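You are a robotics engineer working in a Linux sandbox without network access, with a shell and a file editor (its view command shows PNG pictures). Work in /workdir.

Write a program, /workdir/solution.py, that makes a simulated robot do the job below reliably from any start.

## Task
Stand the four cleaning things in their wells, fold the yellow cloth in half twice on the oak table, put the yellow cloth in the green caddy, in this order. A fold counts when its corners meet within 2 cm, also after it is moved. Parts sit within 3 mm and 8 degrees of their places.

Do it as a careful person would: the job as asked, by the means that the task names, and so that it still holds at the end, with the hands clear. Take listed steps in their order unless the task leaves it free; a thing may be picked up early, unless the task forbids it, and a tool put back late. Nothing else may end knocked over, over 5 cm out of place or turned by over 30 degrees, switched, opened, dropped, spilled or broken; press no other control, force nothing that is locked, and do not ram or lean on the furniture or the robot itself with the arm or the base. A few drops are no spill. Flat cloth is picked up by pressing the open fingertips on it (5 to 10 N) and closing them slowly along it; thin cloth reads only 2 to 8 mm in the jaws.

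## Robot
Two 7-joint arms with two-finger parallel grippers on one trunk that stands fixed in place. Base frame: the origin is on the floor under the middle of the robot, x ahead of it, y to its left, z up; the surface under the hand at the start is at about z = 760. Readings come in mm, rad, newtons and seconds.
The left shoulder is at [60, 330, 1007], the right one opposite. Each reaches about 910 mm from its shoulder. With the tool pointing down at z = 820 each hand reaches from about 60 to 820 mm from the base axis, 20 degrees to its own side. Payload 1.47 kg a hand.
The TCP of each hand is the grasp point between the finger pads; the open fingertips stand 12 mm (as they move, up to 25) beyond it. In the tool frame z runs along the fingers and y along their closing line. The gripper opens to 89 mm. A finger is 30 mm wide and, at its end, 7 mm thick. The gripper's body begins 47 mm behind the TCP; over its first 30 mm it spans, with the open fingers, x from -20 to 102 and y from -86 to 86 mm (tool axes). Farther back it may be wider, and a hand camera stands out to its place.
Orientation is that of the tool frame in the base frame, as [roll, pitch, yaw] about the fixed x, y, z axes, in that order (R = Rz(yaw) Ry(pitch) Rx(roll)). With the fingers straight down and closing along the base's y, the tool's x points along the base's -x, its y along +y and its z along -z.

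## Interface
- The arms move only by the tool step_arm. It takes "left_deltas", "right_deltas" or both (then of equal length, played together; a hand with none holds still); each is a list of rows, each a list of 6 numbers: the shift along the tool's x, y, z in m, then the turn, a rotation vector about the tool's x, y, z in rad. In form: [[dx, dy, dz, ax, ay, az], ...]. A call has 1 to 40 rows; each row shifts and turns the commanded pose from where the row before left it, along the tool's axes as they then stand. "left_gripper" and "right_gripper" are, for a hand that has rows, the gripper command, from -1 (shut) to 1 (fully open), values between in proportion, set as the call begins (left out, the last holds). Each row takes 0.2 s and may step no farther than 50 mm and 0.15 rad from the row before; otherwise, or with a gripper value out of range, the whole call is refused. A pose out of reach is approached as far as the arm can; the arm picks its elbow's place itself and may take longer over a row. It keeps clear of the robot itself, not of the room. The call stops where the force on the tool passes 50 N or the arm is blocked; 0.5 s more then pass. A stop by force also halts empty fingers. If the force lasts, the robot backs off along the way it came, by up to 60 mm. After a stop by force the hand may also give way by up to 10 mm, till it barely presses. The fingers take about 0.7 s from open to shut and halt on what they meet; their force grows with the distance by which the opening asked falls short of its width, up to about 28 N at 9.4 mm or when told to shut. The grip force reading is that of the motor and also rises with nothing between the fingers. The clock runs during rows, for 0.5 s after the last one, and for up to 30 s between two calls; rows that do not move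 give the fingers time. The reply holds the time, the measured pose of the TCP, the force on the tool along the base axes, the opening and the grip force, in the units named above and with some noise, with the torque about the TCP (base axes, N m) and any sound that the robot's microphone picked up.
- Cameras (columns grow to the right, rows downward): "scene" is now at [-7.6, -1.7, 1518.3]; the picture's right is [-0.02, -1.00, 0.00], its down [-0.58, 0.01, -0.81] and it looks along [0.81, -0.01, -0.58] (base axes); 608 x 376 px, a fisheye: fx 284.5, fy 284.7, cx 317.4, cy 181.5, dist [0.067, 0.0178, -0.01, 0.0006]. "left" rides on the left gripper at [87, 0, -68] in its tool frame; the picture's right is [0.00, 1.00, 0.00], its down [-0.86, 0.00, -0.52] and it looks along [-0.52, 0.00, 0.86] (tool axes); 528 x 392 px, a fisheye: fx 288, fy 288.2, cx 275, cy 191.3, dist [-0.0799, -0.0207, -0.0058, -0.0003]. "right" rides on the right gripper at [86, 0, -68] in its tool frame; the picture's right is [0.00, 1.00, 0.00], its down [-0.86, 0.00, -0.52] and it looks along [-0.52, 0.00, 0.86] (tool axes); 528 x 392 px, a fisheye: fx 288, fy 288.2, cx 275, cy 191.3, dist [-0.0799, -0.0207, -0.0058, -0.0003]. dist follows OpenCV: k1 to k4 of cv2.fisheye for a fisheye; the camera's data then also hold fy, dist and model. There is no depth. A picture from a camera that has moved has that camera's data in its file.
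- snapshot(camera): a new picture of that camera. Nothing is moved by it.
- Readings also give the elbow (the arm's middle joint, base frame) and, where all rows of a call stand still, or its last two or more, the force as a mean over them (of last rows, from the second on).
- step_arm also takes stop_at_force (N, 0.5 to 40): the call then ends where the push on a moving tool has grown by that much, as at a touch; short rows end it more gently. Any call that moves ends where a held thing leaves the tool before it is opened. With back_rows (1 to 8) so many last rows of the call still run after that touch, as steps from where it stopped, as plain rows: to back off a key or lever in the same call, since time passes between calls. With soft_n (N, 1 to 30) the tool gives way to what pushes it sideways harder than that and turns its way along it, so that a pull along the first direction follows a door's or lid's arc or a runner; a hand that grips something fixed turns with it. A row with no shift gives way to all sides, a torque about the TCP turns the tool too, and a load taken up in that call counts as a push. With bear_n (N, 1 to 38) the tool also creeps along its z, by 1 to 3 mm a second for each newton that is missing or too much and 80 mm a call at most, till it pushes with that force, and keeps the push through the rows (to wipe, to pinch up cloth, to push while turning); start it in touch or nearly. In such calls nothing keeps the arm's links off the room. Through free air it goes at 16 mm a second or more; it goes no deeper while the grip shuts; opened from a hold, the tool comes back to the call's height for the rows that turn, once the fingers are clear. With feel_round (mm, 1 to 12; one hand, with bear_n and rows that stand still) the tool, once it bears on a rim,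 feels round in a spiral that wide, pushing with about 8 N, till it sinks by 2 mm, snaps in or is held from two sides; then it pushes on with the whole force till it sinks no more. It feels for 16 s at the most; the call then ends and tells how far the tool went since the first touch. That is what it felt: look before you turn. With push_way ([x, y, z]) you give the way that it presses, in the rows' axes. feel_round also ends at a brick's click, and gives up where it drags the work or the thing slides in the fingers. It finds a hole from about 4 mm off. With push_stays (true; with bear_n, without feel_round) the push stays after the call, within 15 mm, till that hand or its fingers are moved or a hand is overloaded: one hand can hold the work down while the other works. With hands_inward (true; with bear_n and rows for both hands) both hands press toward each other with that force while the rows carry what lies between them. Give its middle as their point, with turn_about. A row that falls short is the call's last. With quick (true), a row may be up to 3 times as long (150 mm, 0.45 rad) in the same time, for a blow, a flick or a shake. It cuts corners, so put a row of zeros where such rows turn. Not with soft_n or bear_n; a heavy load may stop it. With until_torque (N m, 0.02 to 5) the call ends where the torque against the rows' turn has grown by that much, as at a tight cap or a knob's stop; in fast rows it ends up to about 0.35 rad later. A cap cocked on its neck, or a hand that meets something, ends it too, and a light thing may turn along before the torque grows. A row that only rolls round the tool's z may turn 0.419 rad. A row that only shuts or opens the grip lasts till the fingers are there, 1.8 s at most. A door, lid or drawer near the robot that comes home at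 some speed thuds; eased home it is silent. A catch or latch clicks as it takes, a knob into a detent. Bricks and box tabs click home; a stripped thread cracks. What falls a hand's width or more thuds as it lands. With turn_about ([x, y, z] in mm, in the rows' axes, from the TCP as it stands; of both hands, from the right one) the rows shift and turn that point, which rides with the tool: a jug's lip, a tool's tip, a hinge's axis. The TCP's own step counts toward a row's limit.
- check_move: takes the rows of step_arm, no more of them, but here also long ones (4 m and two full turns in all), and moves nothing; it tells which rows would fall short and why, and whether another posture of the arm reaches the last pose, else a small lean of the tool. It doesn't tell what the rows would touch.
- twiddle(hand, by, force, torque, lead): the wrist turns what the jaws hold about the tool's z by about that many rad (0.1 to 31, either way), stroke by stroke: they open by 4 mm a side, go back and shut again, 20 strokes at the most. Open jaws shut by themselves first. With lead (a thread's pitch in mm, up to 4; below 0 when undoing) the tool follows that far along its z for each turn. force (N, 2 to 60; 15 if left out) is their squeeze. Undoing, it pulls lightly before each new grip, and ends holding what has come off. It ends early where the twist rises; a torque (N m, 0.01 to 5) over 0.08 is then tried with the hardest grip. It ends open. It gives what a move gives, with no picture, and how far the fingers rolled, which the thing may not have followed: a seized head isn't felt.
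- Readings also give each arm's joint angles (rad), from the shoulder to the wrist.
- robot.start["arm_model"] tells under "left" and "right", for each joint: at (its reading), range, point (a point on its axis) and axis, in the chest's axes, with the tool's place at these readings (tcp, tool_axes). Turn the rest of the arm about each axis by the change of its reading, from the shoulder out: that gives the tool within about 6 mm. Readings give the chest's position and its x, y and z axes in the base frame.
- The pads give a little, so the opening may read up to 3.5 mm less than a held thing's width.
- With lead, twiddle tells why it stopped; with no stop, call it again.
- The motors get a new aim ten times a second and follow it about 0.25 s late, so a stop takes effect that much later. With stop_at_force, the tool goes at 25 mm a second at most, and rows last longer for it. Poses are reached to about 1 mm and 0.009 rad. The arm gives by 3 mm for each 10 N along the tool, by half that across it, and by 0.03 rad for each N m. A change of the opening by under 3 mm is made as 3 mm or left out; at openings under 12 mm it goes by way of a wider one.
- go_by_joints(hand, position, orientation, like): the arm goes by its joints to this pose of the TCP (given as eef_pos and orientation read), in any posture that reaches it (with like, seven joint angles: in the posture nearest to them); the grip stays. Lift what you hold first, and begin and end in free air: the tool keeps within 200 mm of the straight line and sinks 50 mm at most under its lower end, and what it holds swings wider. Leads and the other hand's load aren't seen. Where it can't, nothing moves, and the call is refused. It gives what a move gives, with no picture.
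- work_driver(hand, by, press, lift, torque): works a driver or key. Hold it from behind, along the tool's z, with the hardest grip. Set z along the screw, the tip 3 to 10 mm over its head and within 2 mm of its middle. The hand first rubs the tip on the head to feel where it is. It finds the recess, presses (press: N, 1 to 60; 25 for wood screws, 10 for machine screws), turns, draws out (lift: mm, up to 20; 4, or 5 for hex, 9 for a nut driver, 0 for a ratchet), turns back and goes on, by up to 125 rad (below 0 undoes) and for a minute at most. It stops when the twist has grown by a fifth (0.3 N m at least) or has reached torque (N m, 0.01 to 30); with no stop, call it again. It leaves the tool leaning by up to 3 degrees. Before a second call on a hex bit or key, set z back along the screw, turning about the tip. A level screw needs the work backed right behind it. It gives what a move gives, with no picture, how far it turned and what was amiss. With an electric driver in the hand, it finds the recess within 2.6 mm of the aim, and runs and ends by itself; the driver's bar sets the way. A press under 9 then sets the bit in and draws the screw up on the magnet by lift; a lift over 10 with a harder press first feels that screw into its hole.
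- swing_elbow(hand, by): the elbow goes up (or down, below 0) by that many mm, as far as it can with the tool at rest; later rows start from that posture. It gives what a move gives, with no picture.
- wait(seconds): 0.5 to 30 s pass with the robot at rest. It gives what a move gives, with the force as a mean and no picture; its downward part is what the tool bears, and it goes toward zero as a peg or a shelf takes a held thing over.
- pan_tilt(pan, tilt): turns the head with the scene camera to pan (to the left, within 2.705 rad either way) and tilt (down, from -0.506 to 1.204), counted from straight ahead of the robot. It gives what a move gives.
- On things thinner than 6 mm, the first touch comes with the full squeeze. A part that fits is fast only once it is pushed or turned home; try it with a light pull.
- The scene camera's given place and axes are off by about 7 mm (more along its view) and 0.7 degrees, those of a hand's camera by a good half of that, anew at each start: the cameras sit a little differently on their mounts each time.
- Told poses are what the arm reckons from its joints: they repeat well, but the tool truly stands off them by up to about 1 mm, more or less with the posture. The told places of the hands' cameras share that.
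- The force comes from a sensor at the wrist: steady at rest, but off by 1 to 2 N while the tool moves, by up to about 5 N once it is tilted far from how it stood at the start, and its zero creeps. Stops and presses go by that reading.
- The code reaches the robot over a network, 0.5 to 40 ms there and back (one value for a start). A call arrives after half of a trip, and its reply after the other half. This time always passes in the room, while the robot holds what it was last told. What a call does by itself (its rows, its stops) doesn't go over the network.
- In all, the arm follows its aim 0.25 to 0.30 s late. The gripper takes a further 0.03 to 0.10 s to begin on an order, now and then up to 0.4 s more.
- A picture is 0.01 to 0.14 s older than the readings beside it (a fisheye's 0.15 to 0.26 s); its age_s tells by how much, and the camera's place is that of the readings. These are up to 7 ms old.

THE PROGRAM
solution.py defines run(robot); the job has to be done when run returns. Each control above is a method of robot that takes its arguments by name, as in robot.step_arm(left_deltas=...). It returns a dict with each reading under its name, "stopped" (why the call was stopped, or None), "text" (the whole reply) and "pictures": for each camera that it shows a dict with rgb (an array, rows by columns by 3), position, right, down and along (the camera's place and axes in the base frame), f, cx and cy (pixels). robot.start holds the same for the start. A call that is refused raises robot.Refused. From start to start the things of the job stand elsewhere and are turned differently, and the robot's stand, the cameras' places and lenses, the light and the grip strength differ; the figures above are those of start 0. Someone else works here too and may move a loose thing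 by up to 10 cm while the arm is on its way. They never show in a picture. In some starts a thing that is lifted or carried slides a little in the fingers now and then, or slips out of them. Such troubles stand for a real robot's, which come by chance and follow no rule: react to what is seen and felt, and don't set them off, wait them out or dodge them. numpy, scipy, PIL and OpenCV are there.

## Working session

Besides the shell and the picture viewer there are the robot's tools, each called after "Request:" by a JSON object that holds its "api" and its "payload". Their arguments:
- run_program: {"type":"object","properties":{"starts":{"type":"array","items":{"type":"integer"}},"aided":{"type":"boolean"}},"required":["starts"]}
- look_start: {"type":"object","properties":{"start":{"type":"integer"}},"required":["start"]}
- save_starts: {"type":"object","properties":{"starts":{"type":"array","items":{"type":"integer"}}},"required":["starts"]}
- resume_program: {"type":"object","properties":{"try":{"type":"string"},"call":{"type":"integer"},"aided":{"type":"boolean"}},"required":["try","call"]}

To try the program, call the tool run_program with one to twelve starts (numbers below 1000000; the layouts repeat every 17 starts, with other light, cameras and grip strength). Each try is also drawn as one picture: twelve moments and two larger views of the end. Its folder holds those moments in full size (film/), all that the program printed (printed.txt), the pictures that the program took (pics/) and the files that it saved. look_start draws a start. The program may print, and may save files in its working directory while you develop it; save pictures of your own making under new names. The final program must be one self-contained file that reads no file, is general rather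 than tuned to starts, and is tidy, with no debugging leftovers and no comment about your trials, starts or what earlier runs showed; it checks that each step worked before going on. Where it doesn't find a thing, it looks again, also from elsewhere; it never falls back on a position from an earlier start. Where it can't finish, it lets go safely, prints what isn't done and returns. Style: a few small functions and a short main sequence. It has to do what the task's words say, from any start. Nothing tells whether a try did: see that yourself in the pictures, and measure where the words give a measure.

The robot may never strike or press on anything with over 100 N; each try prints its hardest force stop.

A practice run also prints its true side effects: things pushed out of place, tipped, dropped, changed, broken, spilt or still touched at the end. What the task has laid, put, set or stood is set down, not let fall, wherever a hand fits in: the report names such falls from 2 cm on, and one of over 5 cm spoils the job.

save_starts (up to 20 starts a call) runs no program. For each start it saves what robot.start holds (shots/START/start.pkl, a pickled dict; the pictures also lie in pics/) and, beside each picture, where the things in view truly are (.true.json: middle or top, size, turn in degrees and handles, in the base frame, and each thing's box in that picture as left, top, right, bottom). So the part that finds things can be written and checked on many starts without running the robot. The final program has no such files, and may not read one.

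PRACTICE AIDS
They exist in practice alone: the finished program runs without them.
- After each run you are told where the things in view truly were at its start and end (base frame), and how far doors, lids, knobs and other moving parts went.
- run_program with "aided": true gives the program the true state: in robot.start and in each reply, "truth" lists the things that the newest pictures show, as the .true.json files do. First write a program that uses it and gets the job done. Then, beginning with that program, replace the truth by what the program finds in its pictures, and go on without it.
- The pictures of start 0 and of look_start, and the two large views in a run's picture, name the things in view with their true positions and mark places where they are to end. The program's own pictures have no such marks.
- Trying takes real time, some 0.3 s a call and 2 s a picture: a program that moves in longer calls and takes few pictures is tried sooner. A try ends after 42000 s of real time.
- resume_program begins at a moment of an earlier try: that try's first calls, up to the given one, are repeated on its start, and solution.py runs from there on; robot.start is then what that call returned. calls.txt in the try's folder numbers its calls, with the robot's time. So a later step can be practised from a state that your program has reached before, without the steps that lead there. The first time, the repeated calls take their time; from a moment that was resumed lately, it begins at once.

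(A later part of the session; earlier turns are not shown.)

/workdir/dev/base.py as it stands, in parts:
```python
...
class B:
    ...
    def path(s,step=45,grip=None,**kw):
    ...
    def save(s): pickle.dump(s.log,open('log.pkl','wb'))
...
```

View /workdir/runs/084_start181/film.png

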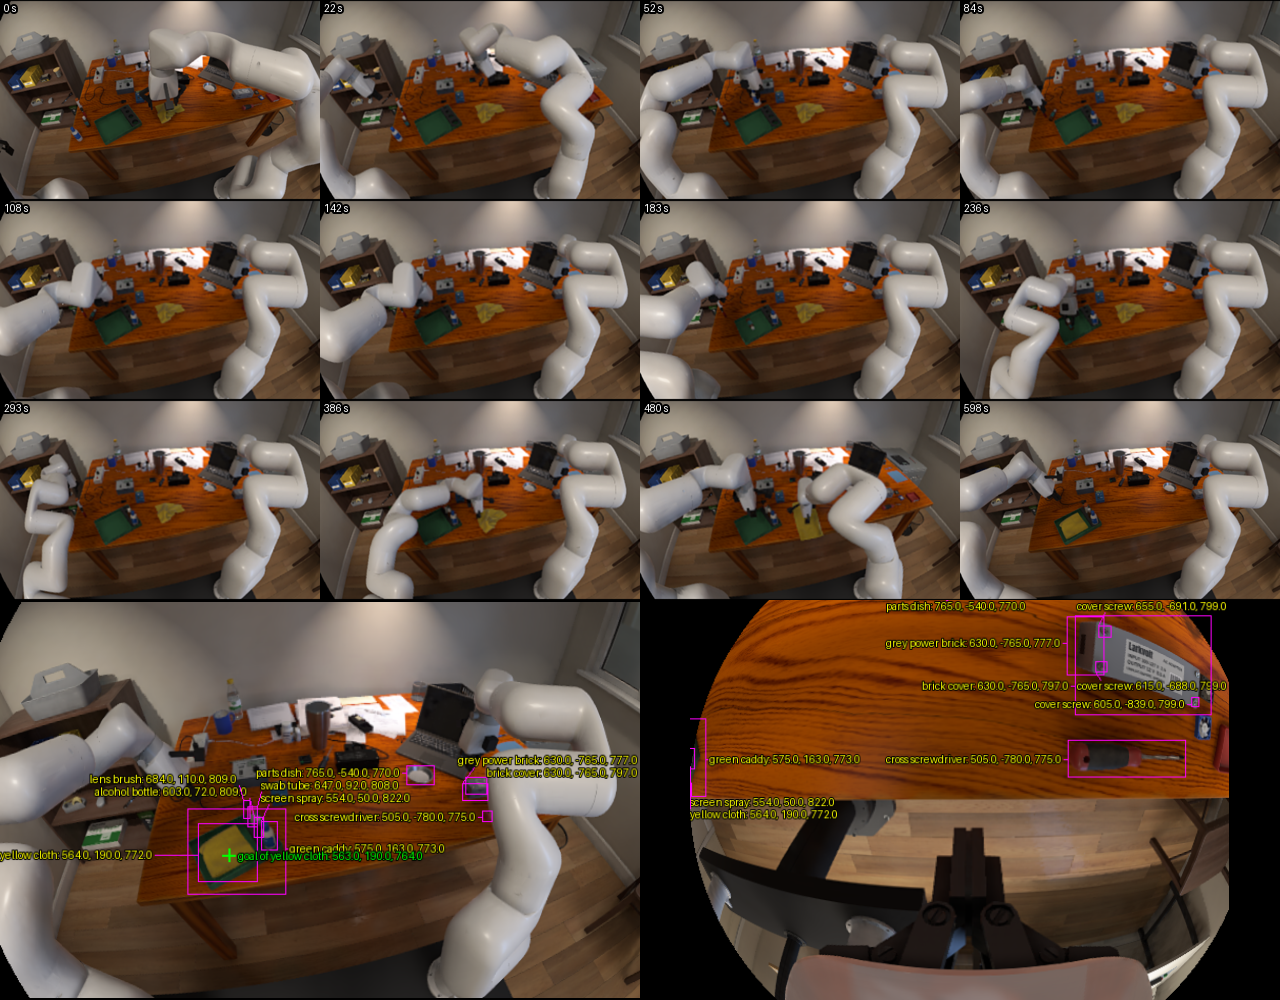

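```bash
cd /workdir; grep -n "^def \|^class \|    def " solution.py | sed -n 1,200p; ls runs/084_start181/film
```

```text
40:class Failed(Exception):
46:def unit(v):
50:def angle(v):
54:def heading(a):
58:def turned(v, a):
62:def wrap(a, low=-pi, period=2 * pi):
66:def at_height(xy, z):
71:def grid(centre, half, step=1.):
77:def peak(score):
83:def colour_masks(rgb):
98:class View:
101:    def __init__(self, picture, opening):
118:    def hide(self, points):
122:    def corrected(self, mount):
129:    def pixels(self, points):
135:    def on_table(self, pixels):
142:    def sample(self, image, points):
146:    def colour(self, names):
150:    def map(self, names, xy, z):
155:def grain_matches(a, b, centre, half=200):
172:def fit_mount(views, centre):
176:    def misfit(mount):
182:def edge_strength(view, points, normals, weights, shifts):
190:def silhouette(view, item, foot):
203:def radius_of(item, height):
207:def width_of(item):
211:def likeness(view, item, xy, base):
228:def fit_item(views, item, foot, up_to=120, half=8):
238:def find_item(views, item, centre, half, caddy):
248:def colour_bands(view, item, tcp, heights):
255:def grip_height(view, item, tcp, bands):
261:def lying_parts(item, way):
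271:def find_fallen(views, item, centre, half, caddy):
273:    def share(masks, points):
288:class Caddy(namedtuple('Caddy', 'middle yaw')):
291:    def point(self, along, across=0.):
294:    def well(self, item):
297:    def covers(self, xy):
300:    def on_foam(self, xy):
303:    def walls(self):
307:    def outline(self):
318:def fit_caddy(views, caddy, half):
332:def find_caddy(views, centre, half, yaws=np.arange(0, 2 * pi, .05)):
350:def pose(point, yaw, lean=(0, 0)):
359:def tool_axes(q):
364:def pose_of(point, axes, near):
370:def raised(q, by):
374:def azimuth(hand, point):
378:def stretch_of(hand, q):
385:def reaching(hand, point, yaw, lean=(0, 0), part=(0, 0, 0), limit=625):
395:class Arms:
398:    def __init__(self, robot):
402:    def read(self, hand, name):
405:    def pose(self, hand):
411:    def step(self, rows, opening=None, **options):
420:    def stay(self, hands, count=1, **options):
423:    def attempt(self, *goals, stride=45, **options):
439:    def move(self, *goals, **options):
452:    def lift(self, hands, by, **options):
456:    def park(self, hand):
465:    def look(self, hand):
471:def viewpoint(hand, xy, z, yaw):
476:def survey(arms):
495:class Bench:
498:    def __init__(self, arms):
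502:    def look_over(self):
512:    def look_down(self, xy, z=1110, yaw=-pi):
519:    def search_caddy(self):
526:    def follow_caddy(self, view, doubt=6):
535:    def look_at_caddy(self, yaw=ACROSS):
540:    def others(self, item):
543:    def worth(self, item, q):
549:    def best_grip(self, item, xy, z, lean):
555:def slanted(xy, z, yaw, lean):
560:def room_for_hand(q, opening, feet):
573:def above(q, z):
581:def holds_item(arms):
585:def touch_down(arms, q, **options):
593:def rise(arms):
598:def close_on(arms, item, arrived):
609:def set_down(arms, item, q):
615:def carry_over(arms, item, start, end):
624:def over_fallen(bench, xy, yaw, lean=0):
630:def raise_fallen(bench, item, xy, way):
632:    def room(q):
636:    def transfer(xy):
641:    def rolling(toward):
644:    def gain(toward):
660:def look_for(bench, item, place):
668:def locate(bench, item):
688:def pick_item(bench, item):
690:    def grips(lean):
713:def insert_item(bench, item, lean, bands):
720:    def carrying(xy, z):
723:    def look_past_item(doubt):
750:def in_well(bench, item, enough):
756:def stand_item(bench, item):
766:def stand_items(bench):
780:def outline_in(view, centre, half=280, z=TABLE + 2):
792:def middle_of(outline):
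797:def outermost(outline, direction):
801:def box_of(outline):
808:def outline_from(outline, corner, way, length):
814:def side_from(outline, corner, way):
822:def left_corner(outline, way):
828:def near_corners(view, outline):
841:def bend_of(outline, corner, way, length):
848:def is_pleated(view, outline, corner, way):
856:def has_flap(view, outline):
864:def heap_corners(outline):
871:def front_edge(views):
879:def bare_strips(views, edge):
892:def tips_at(hand, xy, height, yaw, lean=(0, 0), limit=620):
897:def tips_of(q):
901:def setback(opening):
906:def cloth_lane(bench):
916:def overlook(bench):
930:def press_level(arms, hands, force):
932:    def twist(hand):
943:def slide(arms, start, yaw, way, opening=76):
953:def pinch_place(hand, xy, yaw, opening, limit=640):
963:def pinch(arms, places, opening):
974:def unpinch(arms, hands, opening, onward=0):
984:def draw_taut(arms, holding_at, span):
986:    def tension():
996:def fetch_heap(bench):
1010:def bare_corners(bench, outline):
1022:def take_corner(arms, hand, outline):
1026:    def place(inward, opening):
1044:def take_corners(bench):
1061:def spread(bench):
1065:    def holding_at(x, span, height):
1081:def pinch_middles(bench, opening, thickness, slack):
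1083:    def leg(hand):
1099:def flatten(bench):
1116:def fold_once(bench):
1124:    def holding_at(x, span, height):
1144:def check_fold(outline, size):
1152:def turn_to_edge(bench, overhang, size):
1162:def square_up(bench, overhang):
1174:def swing_of(bench):
1179:def pitched(bench, x, y, height, pitch):
1186:def scoop(bench, overhang, thickness):
1211:def smooth_flap(bench):
1227:def fold_again(bench):
1233:    def stretch(back):
1252:def lay_in_tray(bench):
1254:    def laying(on, height, lean):
1272:def check_tray(bench):
1280:def stroke_corners(arms, corner, yaw):
1290:def put_in_caddy(bench):
1311:def let_go(bench):
1326:def run(robot):
00_0s.png
01_22s.png
02_52s.png
03_84s.png
04_108s.png
05_142s.png
06_183s.png
07_236s.png
08_293s.png
09_386s.png
10_480s.png
11_598s.png
```

```bash
cd /workdir; cat > dev/sheet84.py <<'E'
import sys,glob,os
from PIL import Image, ImageDraw
for s in sys.argv[1:]:
    fs=sorted(glob.glob(f'runs/084_start{s}/pics/*.png'))
    fs=[f for f in fs if 'scene' not in f][10:]
    w,h=211,157; cols=8
    rows=(len(fs)+cols-1)//cols
    im=Image.new('RGB',(w*cols,h*rows))
    d=ImageDraw.Draw(im)
    for i,f in enumerate(fs):
        im.paste(Image.open(f).convert('RGB').resize((w,h)),((i%cols)*w,(i//cols)*h))
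        d.text(((i%cols)*w+3,(i//cols)*h+3),os.path.basename(f)[:-4],fill=(255,255,0))
    im.save(f'/tmp/sheet{s}.png'); print(s,len(fs),im.size)
E
python3 dev/sheet84.py 175 176 177 178 179 180 181 182 183 184 185 186
```

```text
175 41 (1688, 942)
176 36 (1688, 785)
177 39 (1688, 785)
178 42 (1688, 942)
179 60 (1688, 1256)
180 43 (1688, 942)
181 59 (1688, 1256)
182 41 (1688, 942)
183 43 (1688, 942)
184 38 (1688, 785)
185 59 (1688, 1256)
186 44 (1688, 942)
```

View /tmp/sheet181.png

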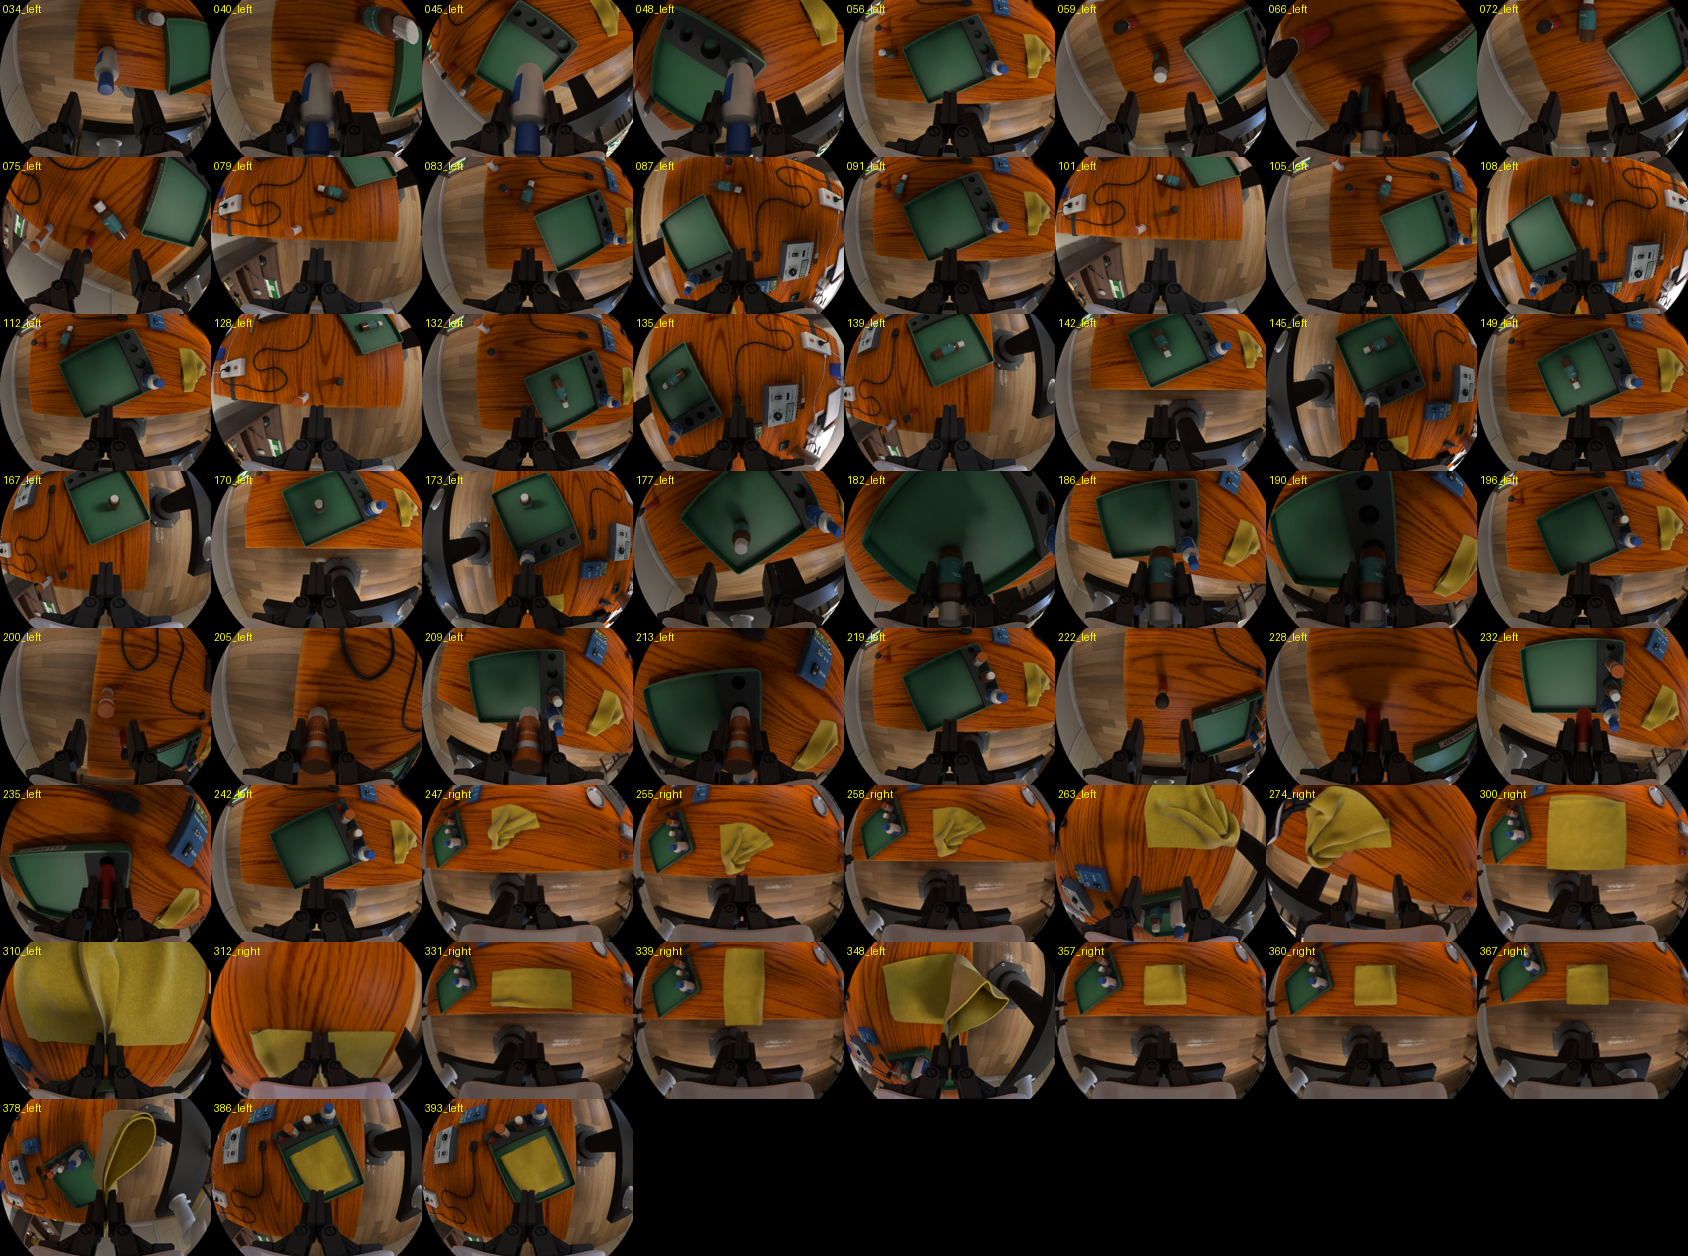

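```bash
cd /workdir; sed -n 490,778p solution.py
```

```text
CRUISE = 920  # a height that clears all four things with room to spare
LOOKOUTS = tuple(itertools.product((520, 700), (420, 220, 20)))


class Bench:
    """What has been seen of the table: its front edge, its bare part, the caddy, the items' feet and the cloth."""

    def __init__(self, arms):
        self.arms = arms
        self.edge = self.bare = self.lane = self.cloth = self.view = self.caddy = self.feet = None

    def look_over(self):
        views = survey(self.arms)
        self.arms.park(RIGHT)
        self.arms.park(LEFT)
        self.edge = front_edge(views)
        self.bare = bare_strips(views, self.edge)
        self.cloth = (self.edge + 160, -250)
        self.caddy = find_caddy(views, (580, 100), 260) or self.search_caddy()
        self.feet = {item: find_item(views[:4], item, (620, 300), 320, self.caddy) for item in ITEMS}

    def look_down(self, xy, z=1110, yaw=-pi):
        """Looks down on a place with the left hand, from nearer to its shoulder if it would have to lean far."""
        while norm(viewpoint(LEFT, xy, z, yaw)[4:] + .4 * heading(yaw)) > .4:
            xy = xy - 10 * heading(azimuth(LEFT, xy))
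        self.arms.move({LEFT: viewpoint(LEFT, xy, z, yaw)}, opening=0)
        return self.arms.look(LEFT)

    def search_caddy(self):
        for place in LOOKOUTS:
            caddy = find_caddy([self.look_down(place)], place, 220)
            if caddy:
                return caddy
        raise Failed('the caddy is nowhere to be seen')

    def follow_caddy(self, view, doubt=6):
        """Notes where the caddy is now and tells whether it has been moved."""
        before = self.caddy
        found = find_caddy([view], before.middle, 120, before.yaw + np.arange(-10, 11) * .05) or before
        moved = norm(found.point(WELL_ROW) - before.point(WELL_ROW)) > 20
        if moved or doubt:
            self.caddy = found if moved else fit_caddy([view], before, doubt)
        return moved

    def look_at_caddy(self, yaw=ACROSS):
        view = self.look_down(self.caddy.point(0), yaw=yaw)
        self.follow_caddy(view)
        return view

    def others(self, item):
        return {other: foot for other, foot in self.feet.items() if other != item and foot is not None}

    def worth(self, item, q):
        """How good a pose is for holding the item, by the room among the others, the reach and the wrist's turn."""
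        turn = abs(q[3] + pi - azimuth(LEFT, q))
        excess = max(0, 100 * (turn - 2.8), *(stretch_of(LEFT, raised(q, by)) - 638 for by in (0, 60)))
        return room_for_hand(q, width_of(item) + 20, self.others(item)) - 3 * excess - 2 * turn

    def best_grip(self, item, xy, z, lean):
        """The best of the poses in which the left hand holds the item at this place with this lean."""
        yaws = azimuth(LEFT, xy) - pi + np.linspace(-2.4, 2.4, 33)
        return max((slanted(xy, z, yaw, lean) for yaw in yaws), key=lambda q: self.worth(item, q))


def slanted(xy, z, yaw, lean):
    """The pose that leans about its closing line, so that its camera rises."""
    return pose((*xy[:2], z), yaw, -lean * heading(yaw))


def room_for_hand(q, opening, feet):
    """The gap that the hand and its line of sight, coming down to this pose, leave to the items on these feet."""
    gaps = [25]
    for item, foot in feet.items():
        axis = foot + np.outer(np.arange(item.profile[-1][0], -100, -8), [0, 0, 1])
        x, y, z = ((axis - q[:3]) @ tool_axes(q)).T
        across = abs(y) - np.interp(-z, [-25, 0, 40], [opening / 2 + 10, opening / 2 + 25, 86])
        along = np.maximum(-20 - x, x - np.where(z < -38, 105, 20))
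        gaps.extend((np.hypot(across.clip(0), along.clip(0)) - width_of(item) / 2)[z < 35])
        gaps.append(np.hypot(x[0] - np.clip(x[0], 0, 60), y[0]) / 2)
    return min(gaps)


def above(q, z):
    """The pose at another height, drawn in toward the left shoulder if the arm needs it."""
    q = raised(q, z - q[2])
    while stretch_of(LEFT, q) > 638:
        q[:2] -= 3 * heading(azimuth(LEFT, q))
    return q


def holds_item(arms):
    return arms.read(LEFT, 'grip_width') > 10


def touch_down(arms, q, **options):
    """Lowers the left hand from above till it touches, and tells whether that is at this pose."""
    arms.move({LEFT: above(q, CRUISE + 30)}, **options)
    if not arms.attempt({LEFT: above(q, q[2] + 28)}, stride=5, stop_at_force=5):
        arms.attempt({LEFT: raised(q, -8)}, stride=2.5, stop_at_force=3)
    return arms.pose(LEFT)[2] < q[2] + 8


def rise(arms):
    q = arms.pose(LEFT)
    arms.move({LEFT: above(q, q[2] + 60)}, {LEFT: above(q, CRUISE + 30)}, stride=25)


def close_on(arms, item, arrived):
    """Shuts the jaws if the hand has arrived, and tells whether the item is between them; if not, withdraws."""
    if arrived:
        arms.stay([LEFT], opening=0)
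        if abs(arms.read(LEFT, 'grip_width') - width_of(item) + 1) < 3:
            return True
        arms.stay([LEFT], opening=width_of(item) + 20)
    rise(arms)
    return False


def set_down(arms, item, q):
    touch_down(arms, q)
    arms.stay([LEFT], opening=width_of(item) + 20)
    rise(arms)


def carry_over(arms, item, start, end):
    """Grips a lying item in one pose and sets it down in another. Tells whether it could be gripped."""
    if not close_on(arms, item, touch_down(arms, start, opening=width_of(item) + 20)):
        return False
    rise(arms)
    set_down(arms, item, end)
    return True


def over_fallen(bench, xy, yaw, lean=0):
    """The pose with the fingertips on the table or the tray's floor at this place."""
    floor = TRAY if bench.caddy.covers(xy) else TABLE
    return slanted(xy, floor + TIP * np.cos(lean) + 15 * np.sin(abs(lean)), wrap(yaw, azimuth(LEFT, xy) - 2 * pi), lean)


def raise_fallen(bench, item, xy, way):
    """Takes the next of three steps: the item is rolled clear, laid into the tray and set on its foot by a slanting hand."""
    def room(q):
        walls = abs(turned(bench.caddy.walls() - q[:2], -q[3])) - [17, width_of(item) / 2 + 19]
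        return min(bench.worth(item, q), walls.max(1).min()) - 8 * norm(q[4:])

    def transfer(xy):
        options = [(over_fallen(bench, xy, way + flip, lean), over_fallen(bench, tray, ready + flip, lean))
                   for flip in (0, pi) for lean in (0, .25, -.25, .5)]
        return max(((min(map(room, poses)), poses) for poses in options), key=lambda option: option[0])

    def rolling(toward):
        return [raised(over_fallen(bench, xy + on * heading(toward), toward + pi), width_of(item) - 4) for on in (-8, 30)]

    def gain(toward):
        return transfer(xy + 25 * heading(toward))[0] + min(5, *(bench.worth(item, q) for q in rolling(toward)))
    arms, tray = bench.arms, bench.caddy.point(40)
    ready = max(azimuth(LEFT, tray) - pi + np.array([-1.5, -1.1, -.7, .7, 1.1, 1.5]),
                key=lambda yaw: bench.worth(item, over_fallen(bench, tray, yaw, 1)) + yaw / 2)
    gap, poses = transfer(xy)
    if norm(xy - tray) < 25 and abs(wrap(way - ready)) < .3:
        carry_over(arms, item, over_fallen(bench, xy, way, 1), bench.best_grip(item, tray, TRAY + item.grip, 1 - pi / 2))
        arms.park(LEFT)
    elif gap < -3 or not carry_over(arms, item, *poses):
        start, end = rolling(max(np.arange(0, 2 * pi, .4), key=gain))
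        touch_down(arms, start, opening=0)
        arms.attempt({LEFT: raised(end, arms.pose(LEFT)[2] - end[2])}, stride=4, bear_n=6)
        rise(arms)


def look_for(bench, item, place):
    """Looks from three sides. Returns where the item is, or None, and which way it points if it lies."""
    views = [bench.look_down(place + 75 * heading(yaw), yaw=yaw) for yaw in (ACROSS, -pi, -pi / 2)]
    for view, (other, foot) in itertools.product(views, bench.others(item).items()):
        view.hide(silhouette(view, other, foot)[0])
    return find_fallen(views, item, place, 180, bench.caddy) or (find_item(views, item, place, 180, bench.caddy), None)


def locate(bench, item):
    """Searches for an item, from where the hand is, and stands it up if it has fallen. Returns its foot."""
    places = [bench.arms.pose(LEFT)[:2], *LOOKOUTS]
    for _ in range(24):
        place = places.pop(0)
        found, way = look_for(bench, item, place)
        if found is not None and norm(found[:2] - SHOULDER[LEFT][:2]) < 820:
            if norm(found[:2] - place) > 100:
                places.insert(0, found[:2])
            elif way is None:
                return found
            else:
                bench.look_at_caddy(-pi)
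                raise_fallen(bench, item, found, way)
                places = [found, bench.caddy.point(40), *LOOKOUTS]
        if not places:
            raise Failed(f'the {item.name} is nowhere to be seen')
    raise Failed(f'the {item.name} cannot be stood up')


def pick_item(bench, item):
    """Grips the item where it stands now and lifts it. Returns the hand's lean and the item's colour bands."""
    def grips(lean):
        return [bench.best_grip(item, xy, z + item.grip, lean) for xy, z in ((foot, foot[2]), (bench.caddy.well(item), TRAY))]
    arms = bench.arms
    for _ in range(6):
        if bench.feet[item] is None:
            bench.feet[item] = locate(bench, item)
        foot = bench.feet[item]
        lean = max((0, .15, .3, .45), key=lambda lean: sum(bench.worth(item, q) for q in grips(lean)) - 30 * lean)
        grip = grips(lean)[0]
        arms.move({LEFT: above(grip, CRUISE)}, opening=width_of(item) + 20)
        bench.feet[item] = seen = find_item([arms.look(LEFT)], item, foot, 120, bench.caddy)
        if seen is None or norm(seen - foot) > 8:
            continue
        grip[:3] += seen - foot
        arms.move({LEFT: above(grip, seen[2] + item.profile[-1][0] + 35)})
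        if close_on(arms, item, not arms.attempt({LEFT: grip}, stride=5, stop_at_force=8)):
            view, tcp = arms.look(LEFT), arms.pose(LEFT)[:3]
            arms.move({LEFT: raised(grip, 40)}, {LEFT: above(grip, CRUISE + item.grip)}, stride=30)
            if holds_item(arms):
                return lean, colour_bands(view, item, tcp, [tcp[2] - seen[2]])
    raise Failed(f'the {item.name} cannot be picked up')


def insert_item(bench, item, lean, bands):
    """Lowers the held item into its well, aiming by one picture of both, and lets go. Tells whether that worked.

    An item that does not go in is stood in the tray, to be gripped anew.
    """
    arms, hang = bench.arms, np.array([0, 0, item.grip])

    def carrying(xy, z):
        return {LEFT: above(slanted(xy[:2] + hang[:2], 0, yaw, lean), z + hang[2])}

    def look_past_item(doubt):
        view, tcp = arms.look(LEFT), arms.pose(LEFT)[:3]
        foot = fit_item([view], item, tcp - [*hang[:2], grip_height(view, item, tcp, bands)], 25, doubt - 2)
        view.hide(silhouette(view, item, foot)[0])
        return bench.follow_caddy(view, doubt), tcp - foot

    for miss in ((0, 0), (0, 0), (1, 0), (0, -1), (-1, 1)):
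        yaw = bench.best_grip(item, bench.caddy.well(item), TRAY + item.grip, lean)[3]
        arms.move(carrying(bench.caddy.point(-40), CRUISE))
        hang = look_past_item(6)[1]
        if not holds_item(arms):
            return False
        arms.attempt(*(carrying(bench.caddy.well(item), z) for z in (CRUISE, RIM + 14)), stride=30)
        moved, hang = look_past_item(2)
        aim = bench.caddy.well(item) + turned(miss, yaw)
        if holds_item(arms) and not moved and norm(arms.pose(LEFT)[:2] - aim) < 30:
            deepest = max(TRAY - 5, RIM + 31 - hang[2])  # keeps the fingertips off the rim
            arms.attempt(carrying(aim, RIM + 8), carrying(aim, deepest), stride=2.5, stop_at_force=4)
            if arms.pose(LEFT)[2] < TRAY + hang[2] + 6:
                arms.stay([LEFT], opening=width_of(item) + 14)
                rise(arms)
                return True
        arms.move(carrying(arms.pose(LEFT), CRUISE))
    set_down(arms, item, bench.best_grip(item, bench.caddy.point(40), TRAY + item.grip, lean))
    return False


def in_well(bench, item, enough):
    """Tells whether the item is seen in its well from any, or all, of three sides."""
    views = (bench.look_at_caddy(yaw) for yaw in (-pi, ACROSS, -pi / 2))
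    return enough(likeness(view, item, grid(bench.caddy.well(item), 12, 2), TRAY).max() > .27 for view in views)


def stand_item(bench, item):
    for _ in range(4):
        seated = insert_item(bench, item, *pick_item(bench, item))
        if in_well(bench, item, any if seated else all):
            bench.feet[item] = at_height(bench.caddy.well(item), TRAY)
            return
        bench.feet[item] = None
    raise Failed(f'the {item.name} does not stay in its well')


def stand_items(bench):
    """Stands the items in their wells, from the well nearest to the left shoulder outward."""
    for item in sorted(ITEMS, key=lambda item: norm(bench.caddy.well(item) - SHOULDER[LEFT][:2])):
        stand_item(bench, item)
    bench.arms.park(LEFT)


# ---------------------------------------------------------------- seeing the cloth

SIDE = 292  # of the cloth
WAY = {LEFT: 1, RIGHT: -1}  # the way round an outline from each hand's far corner toward the robot
Box = namedtuple('Box', 'middle yaw size')
```

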